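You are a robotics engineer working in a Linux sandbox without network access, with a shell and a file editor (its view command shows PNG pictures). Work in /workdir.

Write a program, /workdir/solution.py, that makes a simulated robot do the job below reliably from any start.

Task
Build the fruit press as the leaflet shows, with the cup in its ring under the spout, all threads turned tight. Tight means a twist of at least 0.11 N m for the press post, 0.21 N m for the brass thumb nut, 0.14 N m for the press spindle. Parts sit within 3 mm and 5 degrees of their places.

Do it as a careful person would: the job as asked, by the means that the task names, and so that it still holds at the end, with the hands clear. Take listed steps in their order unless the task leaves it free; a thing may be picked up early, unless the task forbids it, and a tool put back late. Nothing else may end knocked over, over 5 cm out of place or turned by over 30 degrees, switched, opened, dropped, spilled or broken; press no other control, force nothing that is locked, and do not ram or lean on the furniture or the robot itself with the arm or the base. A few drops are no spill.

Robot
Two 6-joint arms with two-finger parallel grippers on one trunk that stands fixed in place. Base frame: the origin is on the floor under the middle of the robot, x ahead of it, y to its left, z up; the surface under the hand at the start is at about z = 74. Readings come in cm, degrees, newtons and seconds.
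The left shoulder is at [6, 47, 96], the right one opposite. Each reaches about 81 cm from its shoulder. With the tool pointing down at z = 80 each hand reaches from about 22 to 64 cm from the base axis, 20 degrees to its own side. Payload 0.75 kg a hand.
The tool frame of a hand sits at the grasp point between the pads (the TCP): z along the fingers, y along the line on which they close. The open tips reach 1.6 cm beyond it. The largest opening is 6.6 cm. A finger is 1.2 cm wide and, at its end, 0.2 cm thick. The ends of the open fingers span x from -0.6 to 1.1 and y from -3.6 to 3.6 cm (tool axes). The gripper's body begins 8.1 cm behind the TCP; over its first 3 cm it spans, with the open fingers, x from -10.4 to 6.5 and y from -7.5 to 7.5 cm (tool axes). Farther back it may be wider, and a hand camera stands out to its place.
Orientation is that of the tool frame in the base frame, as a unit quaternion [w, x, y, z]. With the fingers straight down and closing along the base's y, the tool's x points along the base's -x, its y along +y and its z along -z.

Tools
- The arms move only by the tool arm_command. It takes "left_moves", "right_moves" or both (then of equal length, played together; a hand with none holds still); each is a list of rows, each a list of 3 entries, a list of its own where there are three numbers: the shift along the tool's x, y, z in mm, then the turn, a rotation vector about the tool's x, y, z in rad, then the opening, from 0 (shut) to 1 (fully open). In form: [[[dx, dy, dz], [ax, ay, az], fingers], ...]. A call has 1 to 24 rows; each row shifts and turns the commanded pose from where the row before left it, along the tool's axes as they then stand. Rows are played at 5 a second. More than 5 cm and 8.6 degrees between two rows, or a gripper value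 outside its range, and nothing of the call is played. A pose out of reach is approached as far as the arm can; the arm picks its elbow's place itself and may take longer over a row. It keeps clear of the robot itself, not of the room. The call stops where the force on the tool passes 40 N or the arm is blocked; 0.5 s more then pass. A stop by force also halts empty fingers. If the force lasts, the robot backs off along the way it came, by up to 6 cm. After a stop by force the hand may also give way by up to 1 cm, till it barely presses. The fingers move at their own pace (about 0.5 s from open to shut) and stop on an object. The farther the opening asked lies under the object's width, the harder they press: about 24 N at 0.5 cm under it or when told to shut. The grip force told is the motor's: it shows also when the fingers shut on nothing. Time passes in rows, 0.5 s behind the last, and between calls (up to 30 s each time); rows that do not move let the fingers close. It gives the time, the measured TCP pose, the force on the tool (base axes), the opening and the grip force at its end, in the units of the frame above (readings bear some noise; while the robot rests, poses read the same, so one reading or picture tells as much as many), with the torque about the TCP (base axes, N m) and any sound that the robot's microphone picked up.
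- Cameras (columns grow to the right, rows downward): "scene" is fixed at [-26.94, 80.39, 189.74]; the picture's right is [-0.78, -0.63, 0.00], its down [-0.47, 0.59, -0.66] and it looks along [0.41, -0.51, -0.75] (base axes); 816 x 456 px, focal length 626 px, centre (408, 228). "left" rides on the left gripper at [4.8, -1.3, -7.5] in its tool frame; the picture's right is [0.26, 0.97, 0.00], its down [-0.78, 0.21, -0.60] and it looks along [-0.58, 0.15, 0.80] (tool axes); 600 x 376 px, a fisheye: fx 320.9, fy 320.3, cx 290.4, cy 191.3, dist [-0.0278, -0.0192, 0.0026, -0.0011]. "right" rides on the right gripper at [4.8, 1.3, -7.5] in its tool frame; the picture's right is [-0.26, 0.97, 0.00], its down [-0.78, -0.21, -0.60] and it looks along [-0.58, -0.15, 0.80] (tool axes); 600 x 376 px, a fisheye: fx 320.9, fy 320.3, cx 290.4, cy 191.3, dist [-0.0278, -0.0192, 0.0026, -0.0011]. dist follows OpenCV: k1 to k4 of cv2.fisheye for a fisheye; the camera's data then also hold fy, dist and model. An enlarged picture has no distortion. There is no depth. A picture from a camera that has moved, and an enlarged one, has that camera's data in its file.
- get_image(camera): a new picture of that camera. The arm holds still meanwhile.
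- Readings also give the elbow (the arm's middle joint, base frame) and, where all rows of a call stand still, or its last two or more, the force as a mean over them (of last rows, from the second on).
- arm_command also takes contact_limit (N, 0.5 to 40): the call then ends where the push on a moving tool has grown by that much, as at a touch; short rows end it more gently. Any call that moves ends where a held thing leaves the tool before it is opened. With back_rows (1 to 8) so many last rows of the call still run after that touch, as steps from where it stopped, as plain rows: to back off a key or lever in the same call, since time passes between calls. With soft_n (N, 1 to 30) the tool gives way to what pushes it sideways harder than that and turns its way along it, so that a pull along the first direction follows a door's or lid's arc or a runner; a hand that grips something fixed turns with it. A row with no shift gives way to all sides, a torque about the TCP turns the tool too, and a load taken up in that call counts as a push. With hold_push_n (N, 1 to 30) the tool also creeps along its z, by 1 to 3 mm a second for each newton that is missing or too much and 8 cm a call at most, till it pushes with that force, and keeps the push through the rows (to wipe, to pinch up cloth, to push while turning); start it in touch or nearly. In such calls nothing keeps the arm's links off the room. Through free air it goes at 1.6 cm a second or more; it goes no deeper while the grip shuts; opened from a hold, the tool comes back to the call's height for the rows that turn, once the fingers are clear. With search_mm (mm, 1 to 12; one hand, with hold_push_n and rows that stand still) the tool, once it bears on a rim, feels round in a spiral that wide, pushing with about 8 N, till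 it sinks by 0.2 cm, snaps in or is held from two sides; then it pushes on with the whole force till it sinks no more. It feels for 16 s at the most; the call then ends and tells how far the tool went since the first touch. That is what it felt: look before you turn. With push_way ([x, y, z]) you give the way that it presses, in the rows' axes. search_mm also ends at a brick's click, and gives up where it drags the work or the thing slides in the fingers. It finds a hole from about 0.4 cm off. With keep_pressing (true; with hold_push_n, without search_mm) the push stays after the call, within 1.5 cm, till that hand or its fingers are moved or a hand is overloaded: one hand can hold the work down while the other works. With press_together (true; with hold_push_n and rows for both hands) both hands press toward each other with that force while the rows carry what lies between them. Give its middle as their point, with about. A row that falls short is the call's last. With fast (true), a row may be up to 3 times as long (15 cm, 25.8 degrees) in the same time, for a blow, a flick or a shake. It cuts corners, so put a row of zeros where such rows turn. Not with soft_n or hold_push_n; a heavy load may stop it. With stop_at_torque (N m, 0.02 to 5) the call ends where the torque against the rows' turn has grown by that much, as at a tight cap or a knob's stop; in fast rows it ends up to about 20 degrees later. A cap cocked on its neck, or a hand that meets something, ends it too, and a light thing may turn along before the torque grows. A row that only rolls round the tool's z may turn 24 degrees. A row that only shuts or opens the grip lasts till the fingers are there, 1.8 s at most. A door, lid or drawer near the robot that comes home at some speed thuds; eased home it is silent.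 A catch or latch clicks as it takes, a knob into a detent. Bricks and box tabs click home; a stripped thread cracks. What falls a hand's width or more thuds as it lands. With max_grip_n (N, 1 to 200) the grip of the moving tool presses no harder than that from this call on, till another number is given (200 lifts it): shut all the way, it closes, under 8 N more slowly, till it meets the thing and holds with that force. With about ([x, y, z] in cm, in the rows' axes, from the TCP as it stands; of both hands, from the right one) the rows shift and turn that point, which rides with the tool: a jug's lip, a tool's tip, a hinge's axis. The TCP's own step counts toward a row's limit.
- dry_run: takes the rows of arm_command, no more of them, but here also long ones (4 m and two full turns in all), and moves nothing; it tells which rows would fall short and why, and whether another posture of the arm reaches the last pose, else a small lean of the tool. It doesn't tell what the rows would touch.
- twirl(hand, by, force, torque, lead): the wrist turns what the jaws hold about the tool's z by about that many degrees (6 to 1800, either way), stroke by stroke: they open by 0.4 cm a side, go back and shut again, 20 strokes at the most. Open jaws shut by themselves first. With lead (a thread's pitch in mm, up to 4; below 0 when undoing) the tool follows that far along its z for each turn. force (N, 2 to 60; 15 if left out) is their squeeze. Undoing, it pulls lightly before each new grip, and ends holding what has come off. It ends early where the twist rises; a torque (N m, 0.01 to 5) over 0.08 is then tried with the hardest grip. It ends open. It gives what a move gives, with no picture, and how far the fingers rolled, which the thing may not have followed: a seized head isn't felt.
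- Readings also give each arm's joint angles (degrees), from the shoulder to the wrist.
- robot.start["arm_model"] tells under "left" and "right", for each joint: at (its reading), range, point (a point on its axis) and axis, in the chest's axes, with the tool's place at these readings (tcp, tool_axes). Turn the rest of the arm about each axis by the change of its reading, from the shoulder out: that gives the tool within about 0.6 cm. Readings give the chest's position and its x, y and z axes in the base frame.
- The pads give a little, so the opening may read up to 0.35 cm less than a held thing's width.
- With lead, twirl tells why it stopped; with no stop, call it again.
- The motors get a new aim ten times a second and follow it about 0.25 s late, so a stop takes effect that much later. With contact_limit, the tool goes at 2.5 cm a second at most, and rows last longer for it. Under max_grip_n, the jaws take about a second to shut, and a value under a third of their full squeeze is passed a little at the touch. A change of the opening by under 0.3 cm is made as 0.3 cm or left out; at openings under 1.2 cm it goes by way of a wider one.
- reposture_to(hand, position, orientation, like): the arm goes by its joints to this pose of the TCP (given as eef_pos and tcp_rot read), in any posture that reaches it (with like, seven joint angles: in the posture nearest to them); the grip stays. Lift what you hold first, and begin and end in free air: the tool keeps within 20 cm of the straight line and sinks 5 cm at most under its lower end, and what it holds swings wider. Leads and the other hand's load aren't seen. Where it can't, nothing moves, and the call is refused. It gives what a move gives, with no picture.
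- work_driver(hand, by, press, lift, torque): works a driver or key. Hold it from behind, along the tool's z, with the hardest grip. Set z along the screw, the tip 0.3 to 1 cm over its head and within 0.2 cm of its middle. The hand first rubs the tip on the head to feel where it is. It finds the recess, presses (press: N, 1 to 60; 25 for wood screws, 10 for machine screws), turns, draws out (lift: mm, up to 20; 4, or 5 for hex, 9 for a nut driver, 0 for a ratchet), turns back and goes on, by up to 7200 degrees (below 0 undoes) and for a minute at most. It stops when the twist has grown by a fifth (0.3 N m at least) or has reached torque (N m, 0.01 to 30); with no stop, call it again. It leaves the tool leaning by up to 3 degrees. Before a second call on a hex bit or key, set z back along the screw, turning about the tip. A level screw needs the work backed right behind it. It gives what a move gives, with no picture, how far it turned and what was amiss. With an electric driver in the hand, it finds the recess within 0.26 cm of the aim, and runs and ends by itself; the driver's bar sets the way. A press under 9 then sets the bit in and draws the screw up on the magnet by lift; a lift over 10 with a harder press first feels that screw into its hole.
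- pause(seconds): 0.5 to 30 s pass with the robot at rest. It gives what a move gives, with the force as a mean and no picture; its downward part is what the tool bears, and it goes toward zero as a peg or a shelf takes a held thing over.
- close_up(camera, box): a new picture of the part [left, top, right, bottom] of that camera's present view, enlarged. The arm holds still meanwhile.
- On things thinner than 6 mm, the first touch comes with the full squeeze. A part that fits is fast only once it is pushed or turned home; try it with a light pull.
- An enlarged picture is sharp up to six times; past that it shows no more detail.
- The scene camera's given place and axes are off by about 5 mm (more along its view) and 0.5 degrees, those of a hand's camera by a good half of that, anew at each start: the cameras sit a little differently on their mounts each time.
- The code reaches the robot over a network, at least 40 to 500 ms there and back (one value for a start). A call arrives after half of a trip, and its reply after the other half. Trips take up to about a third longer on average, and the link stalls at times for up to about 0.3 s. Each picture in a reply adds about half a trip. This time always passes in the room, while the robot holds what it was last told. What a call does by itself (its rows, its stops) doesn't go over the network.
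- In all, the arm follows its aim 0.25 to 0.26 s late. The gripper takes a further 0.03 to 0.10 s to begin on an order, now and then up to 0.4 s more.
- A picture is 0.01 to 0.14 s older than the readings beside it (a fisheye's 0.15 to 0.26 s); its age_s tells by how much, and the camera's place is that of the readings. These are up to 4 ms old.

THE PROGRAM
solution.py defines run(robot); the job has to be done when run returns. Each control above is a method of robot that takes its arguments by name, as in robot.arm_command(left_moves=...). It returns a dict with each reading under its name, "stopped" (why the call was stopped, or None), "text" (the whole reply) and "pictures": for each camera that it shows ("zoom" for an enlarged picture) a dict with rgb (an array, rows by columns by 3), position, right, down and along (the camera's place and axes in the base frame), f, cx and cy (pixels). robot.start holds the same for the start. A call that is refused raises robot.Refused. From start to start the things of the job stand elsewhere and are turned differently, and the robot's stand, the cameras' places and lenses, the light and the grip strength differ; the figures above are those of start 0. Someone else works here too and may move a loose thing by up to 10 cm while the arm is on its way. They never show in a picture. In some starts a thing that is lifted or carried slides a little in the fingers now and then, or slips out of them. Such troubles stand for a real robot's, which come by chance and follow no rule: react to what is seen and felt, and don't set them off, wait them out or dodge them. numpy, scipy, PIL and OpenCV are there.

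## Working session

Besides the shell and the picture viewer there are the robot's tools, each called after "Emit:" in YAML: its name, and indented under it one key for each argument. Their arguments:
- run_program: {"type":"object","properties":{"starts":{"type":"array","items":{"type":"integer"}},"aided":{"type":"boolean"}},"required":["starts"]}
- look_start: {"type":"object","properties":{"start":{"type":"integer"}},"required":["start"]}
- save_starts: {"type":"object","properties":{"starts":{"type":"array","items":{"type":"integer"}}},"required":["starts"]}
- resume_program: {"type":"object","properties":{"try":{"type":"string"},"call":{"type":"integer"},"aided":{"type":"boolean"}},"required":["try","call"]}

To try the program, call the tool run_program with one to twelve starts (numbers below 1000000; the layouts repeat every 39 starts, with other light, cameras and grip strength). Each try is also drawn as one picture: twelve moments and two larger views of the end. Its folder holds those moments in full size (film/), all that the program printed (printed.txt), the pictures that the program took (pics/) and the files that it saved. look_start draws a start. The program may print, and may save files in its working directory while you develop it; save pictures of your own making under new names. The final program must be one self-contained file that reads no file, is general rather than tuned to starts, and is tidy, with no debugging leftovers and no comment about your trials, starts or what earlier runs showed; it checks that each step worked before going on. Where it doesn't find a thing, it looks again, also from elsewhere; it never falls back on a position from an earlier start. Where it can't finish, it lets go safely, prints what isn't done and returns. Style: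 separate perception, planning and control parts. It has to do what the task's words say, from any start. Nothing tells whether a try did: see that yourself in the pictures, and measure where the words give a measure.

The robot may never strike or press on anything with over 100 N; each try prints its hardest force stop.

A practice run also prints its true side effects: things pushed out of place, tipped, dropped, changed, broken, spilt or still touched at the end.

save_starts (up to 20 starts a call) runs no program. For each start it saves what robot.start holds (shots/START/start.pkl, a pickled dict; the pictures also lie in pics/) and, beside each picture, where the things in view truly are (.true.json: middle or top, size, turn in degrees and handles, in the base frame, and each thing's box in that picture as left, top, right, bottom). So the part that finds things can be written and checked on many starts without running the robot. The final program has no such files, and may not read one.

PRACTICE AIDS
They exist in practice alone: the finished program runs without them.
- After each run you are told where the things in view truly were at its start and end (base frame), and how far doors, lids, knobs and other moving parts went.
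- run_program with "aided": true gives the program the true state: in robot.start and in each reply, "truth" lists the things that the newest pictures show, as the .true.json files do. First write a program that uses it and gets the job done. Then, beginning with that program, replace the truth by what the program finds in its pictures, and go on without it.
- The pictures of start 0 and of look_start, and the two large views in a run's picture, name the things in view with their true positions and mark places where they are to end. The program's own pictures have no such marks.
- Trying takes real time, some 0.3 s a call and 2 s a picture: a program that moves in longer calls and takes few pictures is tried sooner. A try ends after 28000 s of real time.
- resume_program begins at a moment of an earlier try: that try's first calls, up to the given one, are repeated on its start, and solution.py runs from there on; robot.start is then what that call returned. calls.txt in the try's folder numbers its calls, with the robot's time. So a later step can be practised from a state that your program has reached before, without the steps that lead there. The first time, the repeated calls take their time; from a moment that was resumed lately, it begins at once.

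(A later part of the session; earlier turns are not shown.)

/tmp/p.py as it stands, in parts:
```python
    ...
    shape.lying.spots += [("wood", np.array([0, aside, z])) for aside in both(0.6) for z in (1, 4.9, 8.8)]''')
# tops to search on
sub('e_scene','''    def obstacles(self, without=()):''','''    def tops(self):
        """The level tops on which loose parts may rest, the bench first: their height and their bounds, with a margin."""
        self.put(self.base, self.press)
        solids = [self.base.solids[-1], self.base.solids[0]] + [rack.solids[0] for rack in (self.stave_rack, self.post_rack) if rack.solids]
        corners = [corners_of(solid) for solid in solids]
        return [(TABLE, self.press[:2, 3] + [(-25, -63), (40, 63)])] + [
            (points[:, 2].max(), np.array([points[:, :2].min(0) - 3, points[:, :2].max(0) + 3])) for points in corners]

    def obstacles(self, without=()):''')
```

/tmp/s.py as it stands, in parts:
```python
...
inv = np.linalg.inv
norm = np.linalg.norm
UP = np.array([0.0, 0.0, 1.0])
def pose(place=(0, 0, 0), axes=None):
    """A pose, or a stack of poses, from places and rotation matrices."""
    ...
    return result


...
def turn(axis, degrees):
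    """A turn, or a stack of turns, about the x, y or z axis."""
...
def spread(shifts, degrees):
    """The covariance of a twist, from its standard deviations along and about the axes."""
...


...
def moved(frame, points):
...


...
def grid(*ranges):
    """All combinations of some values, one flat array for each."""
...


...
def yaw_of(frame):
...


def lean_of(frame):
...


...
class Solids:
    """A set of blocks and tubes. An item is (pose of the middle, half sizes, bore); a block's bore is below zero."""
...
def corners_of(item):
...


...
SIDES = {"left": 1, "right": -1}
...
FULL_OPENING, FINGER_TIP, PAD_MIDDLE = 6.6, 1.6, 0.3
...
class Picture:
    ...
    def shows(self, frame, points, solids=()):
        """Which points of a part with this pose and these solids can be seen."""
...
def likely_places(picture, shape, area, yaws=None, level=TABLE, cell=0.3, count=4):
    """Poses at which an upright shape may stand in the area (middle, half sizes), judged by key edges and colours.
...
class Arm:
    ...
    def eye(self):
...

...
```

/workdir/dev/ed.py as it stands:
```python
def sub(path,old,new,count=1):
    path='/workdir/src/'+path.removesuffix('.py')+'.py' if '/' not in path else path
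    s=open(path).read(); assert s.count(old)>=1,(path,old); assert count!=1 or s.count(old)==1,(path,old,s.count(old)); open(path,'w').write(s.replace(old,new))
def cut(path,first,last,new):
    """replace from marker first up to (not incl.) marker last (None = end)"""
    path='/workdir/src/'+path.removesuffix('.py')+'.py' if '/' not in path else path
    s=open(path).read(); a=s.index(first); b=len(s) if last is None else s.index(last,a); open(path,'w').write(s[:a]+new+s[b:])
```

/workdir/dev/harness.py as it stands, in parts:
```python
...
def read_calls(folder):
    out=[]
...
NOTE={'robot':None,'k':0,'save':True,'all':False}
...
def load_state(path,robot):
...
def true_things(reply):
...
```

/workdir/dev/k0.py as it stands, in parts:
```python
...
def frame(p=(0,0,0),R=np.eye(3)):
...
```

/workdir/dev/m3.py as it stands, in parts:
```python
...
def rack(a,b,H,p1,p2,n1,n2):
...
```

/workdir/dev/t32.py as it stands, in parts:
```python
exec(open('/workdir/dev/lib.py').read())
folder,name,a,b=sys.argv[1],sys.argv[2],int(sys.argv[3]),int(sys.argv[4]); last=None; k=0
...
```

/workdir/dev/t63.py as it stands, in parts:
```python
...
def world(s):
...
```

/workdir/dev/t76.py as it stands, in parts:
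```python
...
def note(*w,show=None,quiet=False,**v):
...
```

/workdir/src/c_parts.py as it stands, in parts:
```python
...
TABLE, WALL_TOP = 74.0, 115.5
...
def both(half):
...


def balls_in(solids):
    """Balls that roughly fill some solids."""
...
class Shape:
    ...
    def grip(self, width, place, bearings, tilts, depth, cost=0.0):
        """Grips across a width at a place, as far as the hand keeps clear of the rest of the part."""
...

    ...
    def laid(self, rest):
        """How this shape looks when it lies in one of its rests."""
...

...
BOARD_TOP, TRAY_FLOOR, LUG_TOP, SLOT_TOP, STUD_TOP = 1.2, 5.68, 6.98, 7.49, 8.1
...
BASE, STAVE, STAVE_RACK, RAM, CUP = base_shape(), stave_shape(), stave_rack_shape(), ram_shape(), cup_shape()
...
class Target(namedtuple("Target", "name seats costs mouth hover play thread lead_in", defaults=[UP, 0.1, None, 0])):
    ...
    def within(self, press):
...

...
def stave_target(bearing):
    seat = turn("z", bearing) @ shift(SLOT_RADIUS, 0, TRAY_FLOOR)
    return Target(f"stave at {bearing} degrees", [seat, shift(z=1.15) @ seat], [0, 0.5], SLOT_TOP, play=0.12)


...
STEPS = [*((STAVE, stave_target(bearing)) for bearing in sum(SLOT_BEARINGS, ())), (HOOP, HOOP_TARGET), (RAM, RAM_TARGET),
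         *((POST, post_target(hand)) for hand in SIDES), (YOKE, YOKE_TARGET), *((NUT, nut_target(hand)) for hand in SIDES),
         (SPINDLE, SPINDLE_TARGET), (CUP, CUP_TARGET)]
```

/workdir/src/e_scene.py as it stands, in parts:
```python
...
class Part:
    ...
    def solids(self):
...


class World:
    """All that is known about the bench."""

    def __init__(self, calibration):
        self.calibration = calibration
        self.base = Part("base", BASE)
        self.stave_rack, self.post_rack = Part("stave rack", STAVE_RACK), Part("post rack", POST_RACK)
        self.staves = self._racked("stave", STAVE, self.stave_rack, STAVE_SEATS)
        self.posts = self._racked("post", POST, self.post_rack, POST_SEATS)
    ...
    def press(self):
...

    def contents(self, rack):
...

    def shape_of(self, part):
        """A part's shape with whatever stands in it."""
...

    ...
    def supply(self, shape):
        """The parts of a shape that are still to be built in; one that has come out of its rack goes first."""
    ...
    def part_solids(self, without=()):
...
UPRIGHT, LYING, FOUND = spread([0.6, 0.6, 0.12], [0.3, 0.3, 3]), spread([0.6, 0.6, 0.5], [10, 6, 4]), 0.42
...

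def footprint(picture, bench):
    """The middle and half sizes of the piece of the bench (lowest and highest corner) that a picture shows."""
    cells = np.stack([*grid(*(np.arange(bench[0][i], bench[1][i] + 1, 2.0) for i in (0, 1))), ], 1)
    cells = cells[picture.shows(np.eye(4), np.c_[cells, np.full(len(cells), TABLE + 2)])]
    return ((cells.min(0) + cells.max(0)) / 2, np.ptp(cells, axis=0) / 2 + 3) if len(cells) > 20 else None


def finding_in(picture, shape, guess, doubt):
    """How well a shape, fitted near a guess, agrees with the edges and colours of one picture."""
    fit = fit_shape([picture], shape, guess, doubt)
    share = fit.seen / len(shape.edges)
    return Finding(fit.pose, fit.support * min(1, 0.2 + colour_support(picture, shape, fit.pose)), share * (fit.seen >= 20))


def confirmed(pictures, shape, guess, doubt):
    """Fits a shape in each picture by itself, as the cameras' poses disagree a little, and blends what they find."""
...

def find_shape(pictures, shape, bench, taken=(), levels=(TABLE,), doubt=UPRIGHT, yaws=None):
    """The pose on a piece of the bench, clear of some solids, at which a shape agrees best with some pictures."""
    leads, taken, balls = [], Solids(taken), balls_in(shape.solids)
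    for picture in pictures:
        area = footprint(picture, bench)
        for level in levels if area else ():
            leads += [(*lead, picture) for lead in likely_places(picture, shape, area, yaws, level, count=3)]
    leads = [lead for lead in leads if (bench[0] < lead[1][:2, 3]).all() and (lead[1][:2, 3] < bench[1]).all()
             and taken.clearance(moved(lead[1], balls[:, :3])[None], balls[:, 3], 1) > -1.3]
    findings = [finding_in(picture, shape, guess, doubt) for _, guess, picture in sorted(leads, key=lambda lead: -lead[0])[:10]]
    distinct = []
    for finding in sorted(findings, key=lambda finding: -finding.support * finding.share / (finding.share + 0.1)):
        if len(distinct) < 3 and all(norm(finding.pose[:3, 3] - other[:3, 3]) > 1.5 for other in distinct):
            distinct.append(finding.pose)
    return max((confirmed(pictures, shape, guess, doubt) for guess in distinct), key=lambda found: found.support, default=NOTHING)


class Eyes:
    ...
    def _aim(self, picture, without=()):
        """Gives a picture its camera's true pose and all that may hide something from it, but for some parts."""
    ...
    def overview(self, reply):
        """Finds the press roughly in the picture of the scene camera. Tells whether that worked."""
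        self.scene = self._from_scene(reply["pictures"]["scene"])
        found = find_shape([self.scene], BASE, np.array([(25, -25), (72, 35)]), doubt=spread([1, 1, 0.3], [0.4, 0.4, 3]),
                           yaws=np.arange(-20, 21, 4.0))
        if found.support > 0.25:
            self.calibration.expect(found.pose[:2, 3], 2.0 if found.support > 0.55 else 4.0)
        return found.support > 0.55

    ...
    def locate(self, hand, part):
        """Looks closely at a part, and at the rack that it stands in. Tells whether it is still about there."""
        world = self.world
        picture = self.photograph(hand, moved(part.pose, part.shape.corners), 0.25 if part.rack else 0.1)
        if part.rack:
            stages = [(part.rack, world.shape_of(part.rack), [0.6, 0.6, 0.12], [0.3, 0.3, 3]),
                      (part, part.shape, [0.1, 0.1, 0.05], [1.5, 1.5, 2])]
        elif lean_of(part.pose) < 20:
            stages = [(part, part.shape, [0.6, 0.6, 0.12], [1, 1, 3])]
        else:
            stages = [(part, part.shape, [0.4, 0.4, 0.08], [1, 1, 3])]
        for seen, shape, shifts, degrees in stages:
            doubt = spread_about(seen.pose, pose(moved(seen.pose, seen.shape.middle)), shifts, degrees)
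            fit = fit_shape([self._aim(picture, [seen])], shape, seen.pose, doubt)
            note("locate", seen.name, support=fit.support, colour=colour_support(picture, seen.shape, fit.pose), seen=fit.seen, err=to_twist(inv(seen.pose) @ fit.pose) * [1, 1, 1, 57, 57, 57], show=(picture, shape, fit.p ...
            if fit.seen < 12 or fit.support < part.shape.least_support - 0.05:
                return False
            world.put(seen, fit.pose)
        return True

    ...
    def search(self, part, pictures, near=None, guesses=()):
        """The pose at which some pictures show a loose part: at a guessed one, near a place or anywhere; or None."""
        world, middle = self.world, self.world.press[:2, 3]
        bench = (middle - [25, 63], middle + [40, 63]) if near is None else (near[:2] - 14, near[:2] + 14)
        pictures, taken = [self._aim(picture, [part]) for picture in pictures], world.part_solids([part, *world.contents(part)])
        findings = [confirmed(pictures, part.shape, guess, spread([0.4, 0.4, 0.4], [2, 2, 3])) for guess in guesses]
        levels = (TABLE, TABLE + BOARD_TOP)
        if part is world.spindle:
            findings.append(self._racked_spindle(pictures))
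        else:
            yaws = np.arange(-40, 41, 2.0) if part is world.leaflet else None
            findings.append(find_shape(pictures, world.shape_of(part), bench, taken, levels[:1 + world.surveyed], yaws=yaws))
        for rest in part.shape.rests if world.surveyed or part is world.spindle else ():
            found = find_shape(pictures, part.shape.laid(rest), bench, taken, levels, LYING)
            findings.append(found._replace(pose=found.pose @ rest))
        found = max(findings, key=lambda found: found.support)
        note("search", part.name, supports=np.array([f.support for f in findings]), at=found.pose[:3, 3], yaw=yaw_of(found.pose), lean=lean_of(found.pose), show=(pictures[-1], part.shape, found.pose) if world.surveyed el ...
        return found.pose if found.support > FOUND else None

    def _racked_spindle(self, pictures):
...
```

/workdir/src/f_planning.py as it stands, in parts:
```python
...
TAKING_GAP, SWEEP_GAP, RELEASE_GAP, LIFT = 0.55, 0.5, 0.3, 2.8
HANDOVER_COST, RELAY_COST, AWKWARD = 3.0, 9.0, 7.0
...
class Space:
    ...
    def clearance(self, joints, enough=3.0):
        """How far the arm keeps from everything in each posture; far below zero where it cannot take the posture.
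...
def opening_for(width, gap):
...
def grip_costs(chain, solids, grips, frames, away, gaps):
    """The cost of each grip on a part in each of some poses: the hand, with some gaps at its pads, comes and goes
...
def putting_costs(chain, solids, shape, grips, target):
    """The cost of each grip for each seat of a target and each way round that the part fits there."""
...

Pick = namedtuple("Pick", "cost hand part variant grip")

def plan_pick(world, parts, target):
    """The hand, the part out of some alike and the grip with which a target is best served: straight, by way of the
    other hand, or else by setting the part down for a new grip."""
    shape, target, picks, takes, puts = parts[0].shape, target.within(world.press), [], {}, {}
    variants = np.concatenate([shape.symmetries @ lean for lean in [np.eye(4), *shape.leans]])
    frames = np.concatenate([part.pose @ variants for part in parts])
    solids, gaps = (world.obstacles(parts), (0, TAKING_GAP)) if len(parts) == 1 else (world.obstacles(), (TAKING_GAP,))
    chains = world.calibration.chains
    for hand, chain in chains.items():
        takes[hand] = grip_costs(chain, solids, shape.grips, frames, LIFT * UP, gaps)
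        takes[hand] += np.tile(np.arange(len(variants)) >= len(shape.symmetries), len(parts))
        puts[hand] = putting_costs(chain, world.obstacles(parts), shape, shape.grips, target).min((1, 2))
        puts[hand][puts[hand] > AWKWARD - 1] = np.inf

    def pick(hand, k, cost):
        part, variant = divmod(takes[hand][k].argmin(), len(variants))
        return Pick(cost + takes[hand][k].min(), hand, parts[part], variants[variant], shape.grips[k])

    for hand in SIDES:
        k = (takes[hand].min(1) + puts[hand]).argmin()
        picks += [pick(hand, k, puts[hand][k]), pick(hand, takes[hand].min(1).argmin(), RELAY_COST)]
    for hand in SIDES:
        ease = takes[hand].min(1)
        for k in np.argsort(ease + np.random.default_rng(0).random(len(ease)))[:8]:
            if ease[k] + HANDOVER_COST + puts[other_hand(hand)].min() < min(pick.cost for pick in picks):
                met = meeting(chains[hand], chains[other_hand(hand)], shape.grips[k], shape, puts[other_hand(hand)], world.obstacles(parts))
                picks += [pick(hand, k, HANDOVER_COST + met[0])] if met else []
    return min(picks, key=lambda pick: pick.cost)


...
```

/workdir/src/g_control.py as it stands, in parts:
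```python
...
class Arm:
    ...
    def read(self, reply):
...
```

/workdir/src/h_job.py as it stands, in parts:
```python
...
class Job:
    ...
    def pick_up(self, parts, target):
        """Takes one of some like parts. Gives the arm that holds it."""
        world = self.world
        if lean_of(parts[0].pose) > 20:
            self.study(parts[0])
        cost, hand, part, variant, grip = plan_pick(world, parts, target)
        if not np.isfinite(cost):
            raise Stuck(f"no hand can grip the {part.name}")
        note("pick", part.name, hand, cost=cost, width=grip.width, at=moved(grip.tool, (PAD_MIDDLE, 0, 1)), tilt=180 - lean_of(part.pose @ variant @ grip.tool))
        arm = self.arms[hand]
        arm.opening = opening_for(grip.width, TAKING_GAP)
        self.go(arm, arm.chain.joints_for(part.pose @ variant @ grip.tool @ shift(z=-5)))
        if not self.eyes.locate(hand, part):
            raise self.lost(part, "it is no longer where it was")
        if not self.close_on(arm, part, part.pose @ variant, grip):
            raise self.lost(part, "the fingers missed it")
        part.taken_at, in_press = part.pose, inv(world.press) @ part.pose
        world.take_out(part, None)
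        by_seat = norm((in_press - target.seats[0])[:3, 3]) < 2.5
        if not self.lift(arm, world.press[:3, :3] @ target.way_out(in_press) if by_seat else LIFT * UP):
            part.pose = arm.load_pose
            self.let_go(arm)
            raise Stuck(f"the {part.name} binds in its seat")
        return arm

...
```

```bash
cd /workdir; export OMP_NUM_THREADS=1 OPENBLAS_NUM_THREADS=1; python - <<'E'
s=open('/tmp/p.py').read(); open('/tmp/p.py','w').write(s[:s.index('# tops to search on')])
E
cat >> /tmp/p.py <<'E'
sub('e_scene','''    def obstacles(self, without=()):''','''    def tops(self):
        """The level tops on which loose parts may rest, the bench first."""
        middle = self.press[:2, 3]
        tops = [Top(TABLE, middle - [25, 63], middle + [40, 63]), Top(TABLE + BOARD_TOP, middle - [19, 17], middle + [13, 17])]
        if self.surveyed:
            racks = [corners_of(rack.solids[0]) for rack in (self.stave_rack, self.post_rack)]
            tops += [Top(rack[:, 2].max(), rack[:, :2].min(0) - 2, rack[:, :2].max(0) + 2) for rack in racks]
            tops.append(Top(TABLE + SLOT_TOP, middle - 10, middle + 10))
        return tops

    def obstacles(self, without=()):''')
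sub('e_scene','''class World:''','''class Top(namedtuple("Top", "level low high")):
    """A level area, between its lowest and highest corner."""

    def has(self, place):
        return (self.low < place[:2]).all() and (place[:2] < self.high).all()

    def around(self, place, within):
        return self._replace(low=np.maximum(self.low, place[:2] - within), high=np.minimum(self.high, place[:2] + within))


class World:''')
cut('e_scene','def footprint(','def finding_in','''def footprint(picture, top):
    """The middle and half sizes of the piece of a top that a picture shows, or None."""
    cells = np.stack(grid(*(np.arange(top.low[i], top.high[i] + 1, 2.0) for i in (0, 1)), top.level + 2), 1)
    cells = cells[picture.shows(np.eye(4), cells), :2]
    return ((cells.min(0) + cells.max(0)) / 2, np.ptp(cells, axis=0) / 2 + 3) if len(cells) > 12 else None


''')
cut('e_scene','def find_shape(','    findings = [finding_in(picture, shape, guess, doubt) for _','''def find_shape(pictures, shape, tops, taken=(), doubt=UPRIGHT, yaws=None):
    """The pose on one of some tops, clear of some solids, at which a shape agrees best with some pictures."""
    leads, taken, balls = [], Solids(taken), balls_in(shape.solids)
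    for picture, top in itertools.product(pictures, tops):
        area = footprint(picture, top)
        leads += [(score, frame, picture) for score, frame in (likely_places(picture, shape, area, yaws, top.level, count=3) if area else ())
                  if top.has(frame[:3, 3]) and taken.clearance(moved(frame, balls[:, :3])[None], balls[:, 3], 1) > -1.3]
''')
sub('e_scene','''BASE, np.array([(25, -25), (72, 35)]), doubt''','''BASE, [Top(TABLE, (25, -25), (72, 35))], doubt''')
cut('e_scene','''        world, middle = self.world, self.world.press[:2, 3]''','        found = max(findings','''        world = self.world
        tops = [top if near is None else top.around(near, 16) for top in world.tops()]
        pictures, taken = [self._aim(picture, [part]) for picture in pictures], world.part_solids([part, *world.contents(part)])
        findings = [confirmed(pictures, part.shape, guess, spread([0.4, 0.4, 0.4], [2, 2, 3])) for guess in guesses]
        if part is world.spindle:
            findings.append(self._racked_spindle(pictures))
        else:
            yaws = np.arange(-40, 41, 2.0) if part is world.leaflet else None
            findings.append(find_shape(pictures, world.shape_of(part), tops if world.surveyed else tops[:1], taken, yaws=yaws))
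        for rest in part.shape.rests if world.surveyed or part is world.spindle else ():
            found = find_shape(pictures, part.shape.laid(rest), tops, taken, LYING)
            findings.append(found._replace(pose=found.pose @ rest))
''')
# slewed grips
cut('f_planning','Pick = namedtuple','    for hand in SIDES:\n        k = (takes','''Way = namedtuple("Way", "part frames gap cost")
Pick = namedtuple("Pick", "cost hand part variant grip gap")


def ways_to_take(part):
    """The poses, for each grip and each way round, that a part has once the fingers have shut on it: as it stands,
    tipped by them, or, if it lies on its side, slewed about the place between them."""
    shape, tools = part.shape, np.array([grip.tool for grip in part.shape.grips])[:, None]
    frames = np.tile(part.pose @ shape.symmetries, (len(tools), 1, 1, 1))
    ways = [Way(part, frames, TAKING_GAP, 0)] + [Way(part, frames @ lean, TAKING_GAP, 1) for lean in shape.leans]
    pads = moved(frames @ tools, (PAD_MIDDLE, 0, 1.0))
    for slew in (*both(10), *both(20), *both(28)) if lean_of(part.pose) > 45 else ():
        ways.append(Way(part, pose(pads) @ turn("z", slew) @ pose(-pads) @ frames, TAKING_GAP + abs(slew) / 70, abs(slew) / 7))
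    return ways


def plan_pick(world, parts, target):
    """The hand, the part out of some alike and the grip with which a target is best served: straight, by way of the
    other hand, or else by setting the part down for a new grip."""
    shape, target, picks, takes, puts = parts[0].shape, target.within(world.press), [], {}, {}
    ways, chains = [way for part in parts for way in ways_to_take(part)], world.calibration.chains
    for hand, chain in chains.items():
        takes[hand] = np.hstack([way.cost + grip_costs(chain, world.obstacles([way.part]), shape.grips, way.frames, LIFT * UP, (0, way.gap))
                                 for way in ways])
        puts[hand] = putting_costs(chain, world.obstacles(parts), shape, shape.grips, target).min((1, 2))
        puts[hand][puts[hand] > AWKWARD - 1] = np.inf

    def pick(hand, k, cost):
        way, turned = divmod(takes[hand][k].argmin(), len(shape.symmetries))
        part, frames, gap, _ = ways[way]
        return Pick(cost + takes[hand][k].min(), hand, part, inv(part.pose) @ frames[k, turned], shape.grips[k], gap)

''')
sub('h_job','cost, hand, part, variant, grip = plan_pick','cost, hand, part, variant, grip, gap = plan_pick')
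sub('h_job','''        arm = self.arms[hand]
        arm.opening = opening_for(grip.width, TAKING_GAP)''','''        arm = self.arms[hand]
        arm.opening = opening_for(grip.width, gap)''')
sub('h_job','note("pick", part.name, hand, cost=cost,','note("pick", part.name, hand, cost=cost, gap=gap,')
E
python /tmp/p.py; cat > dev/t78.py <<'E'
exec(open('/workdir/dev/lib.py').read())
NOTE['save']=False
for path in sys.argv[1:]:
    try: job=load_state(path,None)
    except Exception as e: continue
    W=job.world; f=os.path.dirname(os.path.dirname(path)); n=int(os.path.basename(path).split('_')[0])
    name=os.path.basename(path).split('stuck')[1][:-4]
    shape,target=next((s,t) for s,t in STEPS if t.name.replace('stave at ','s').replace(' degrees','').replace(' ','')==name)
    parts=W.supply(shape)
    if parts[0].pose is None: print(f[-7:],n,'missing'); continue
    t=time.time(); p=plan_pick(W,parts,target); c=moved(parts[0].pose,shape.middle)
    log=read_calls(f); T=[o for e in log[max(0,n-6):n] for o in true_things(e[2]) if shape is STAVE and 'stave' in o['name']]
    o=min(T,key=lambda o:norm(o['centre']-c)) if T else {'centre':c,'tilt':0}
    print(f[-7:],n,p.part.name,'at',c.round(1),'rel',(c-W.press[:3,3]).round(0),'lean %.0f yaw %.0f'%(lean_of(parts[0].pose),yaw_of(parts[0].pose@turn('y',-90))),'err',(c-o['centre']).round(1),o['tilt'],'->',p.hand,'%.1f gap %.2f'%(p.cost,p.gap),'%.1fs'%(time.time()-t))
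E
python dev/t78.py runs/038_start69/state/824_stuckspindle.pkl runs/039_start*/state/*stuck* 2>&1 | cut -c1-200
```

```text
start69 824 spindle at [66.7 11.  75. ] rel [16. -5.  1.] lean 87 yaw 105 err [0. 0. 0.] 0 -> left inf gap 0.55 2.1s
tart101 89 stave 8 at [56.  24.2 80. ] rel [10. 19.  6.] lean 0 yaw 94 err [-0.5 -0.2  0.3] 0 -> left inf gap 0.55 0.1s
tart104 94 stave 1 at [62.9 31.6 80.1] rel [11. 22.  6.] lean 0 yaw 11 err [ 0.4 -0.8  0.4] 0 -> left inf gap 0.55 0.1s
tart107 87 stave 8 at [49.9 39.3 80.1] rel [ 4. 30.  6.] lean 0 yaw -52 err [-0.2 -0.4  0.4] 0 -> left inf gap 0.55 0.2s
tart111 146 stave 2 at [63.2 25.4 74.4] rel [12. 11.  0.] lean 90 yaw -94 err [-0.2 -0.4 -0.1] 90 -> left inf gap 0.55 0.2s
start78 161 stave 2 at [53.5 33.1 80. ] rel [12. 23.  6.] lean 0 yaw 15 err [-0.1 -0.4  0.3] 0 -> left inf gap 0.55 0.2s
start79 298 missing
start80 90 stave 3 at [49.5 28.3 80. ] rel [ 4. 23.  6.] lean 0 yaw 118 err [-0.  -0.1  0.3] 0 -> left inf gap 0.55 0.1s
start81 88 stave 4 at [46.5 36.2 79.9] rel [ 5. 37.  6.] lean 0 yaw 177 err [ 0.2 -0.6  0.2] 0 -> left inf gap 0.55 0.1s
start86 103 stave 6 at [67.4 20.5 74.4] rel [16. 16.  0.] lean 90 yaw 32 err [ 0.4 -0.2 -0.1] 90 -> left inf gap 0.55 0.2s
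start88 109 missing
start88 119 stave 3 at [47.1 44.  80.1] rel [ 1. 29.  6.] lean 0 yaw 83 err [-0.1  0.   0.4] 0 -> left inf gap 0.55 0.1s
start91 105 stave 1 at [54.5 20.2 74.4] rel [ 9. 15.  0.] lean 90 yaw 180 err [-0.1 -0.  -0.1] 90 -> left 9.6 gap 0.84 0.5s
start98 157 stave 4 at [52.4 25.3 80. ] rel [ 7. 20.  6.] lean 0 yaw -52 err [-0.8  0.1  0.3] 0 -> left inf gap 0.55 0.1s
```

```bash
cd /workdir; wc -l src/*
```

```text
   185 src/a_geometry.py
   121 src/b_robot.py
   429 src/c_parts.py
   312 src/d_vision.py
   346 src/e_scene.py
   388 src/f_planning.py
   240 src/g_control.py
   572 src/h_job.py
  2593 total
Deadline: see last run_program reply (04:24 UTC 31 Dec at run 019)
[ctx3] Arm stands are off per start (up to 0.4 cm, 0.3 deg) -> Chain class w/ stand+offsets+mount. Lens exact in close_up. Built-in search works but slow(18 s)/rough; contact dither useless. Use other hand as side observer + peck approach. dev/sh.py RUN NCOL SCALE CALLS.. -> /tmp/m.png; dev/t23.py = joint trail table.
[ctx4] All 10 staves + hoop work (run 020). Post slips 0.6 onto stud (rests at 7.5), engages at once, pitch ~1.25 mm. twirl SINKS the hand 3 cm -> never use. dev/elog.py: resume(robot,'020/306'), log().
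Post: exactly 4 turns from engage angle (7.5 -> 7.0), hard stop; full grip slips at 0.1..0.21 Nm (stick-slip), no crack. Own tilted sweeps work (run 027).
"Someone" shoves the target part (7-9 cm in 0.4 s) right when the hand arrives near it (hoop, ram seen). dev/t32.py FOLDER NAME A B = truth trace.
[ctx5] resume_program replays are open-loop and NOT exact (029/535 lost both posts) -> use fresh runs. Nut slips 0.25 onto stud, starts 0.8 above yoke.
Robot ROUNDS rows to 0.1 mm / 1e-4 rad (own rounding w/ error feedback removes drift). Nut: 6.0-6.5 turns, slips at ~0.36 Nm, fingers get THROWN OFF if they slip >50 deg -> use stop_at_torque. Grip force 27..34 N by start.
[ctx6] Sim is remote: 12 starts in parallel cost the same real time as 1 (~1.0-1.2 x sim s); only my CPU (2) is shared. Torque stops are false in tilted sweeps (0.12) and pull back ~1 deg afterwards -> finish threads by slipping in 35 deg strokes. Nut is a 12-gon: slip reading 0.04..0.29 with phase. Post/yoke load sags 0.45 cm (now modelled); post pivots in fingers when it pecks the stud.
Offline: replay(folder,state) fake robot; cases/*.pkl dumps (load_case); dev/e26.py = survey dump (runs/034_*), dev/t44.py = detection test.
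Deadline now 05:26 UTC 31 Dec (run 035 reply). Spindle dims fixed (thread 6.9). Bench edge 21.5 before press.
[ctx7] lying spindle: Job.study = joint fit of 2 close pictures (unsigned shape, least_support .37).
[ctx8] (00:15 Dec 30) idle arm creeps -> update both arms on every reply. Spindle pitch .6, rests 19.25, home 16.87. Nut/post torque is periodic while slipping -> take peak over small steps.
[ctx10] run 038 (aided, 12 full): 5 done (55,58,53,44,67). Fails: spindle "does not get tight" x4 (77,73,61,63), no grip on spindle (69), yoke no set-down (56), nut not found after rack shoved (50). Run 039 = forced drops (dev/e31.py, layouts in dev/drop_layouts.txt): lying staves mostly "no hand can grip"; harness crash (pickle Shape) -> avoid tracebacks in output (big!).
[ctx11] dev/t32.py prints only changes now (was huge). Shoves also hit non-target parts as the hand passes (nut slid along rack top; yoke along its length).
```

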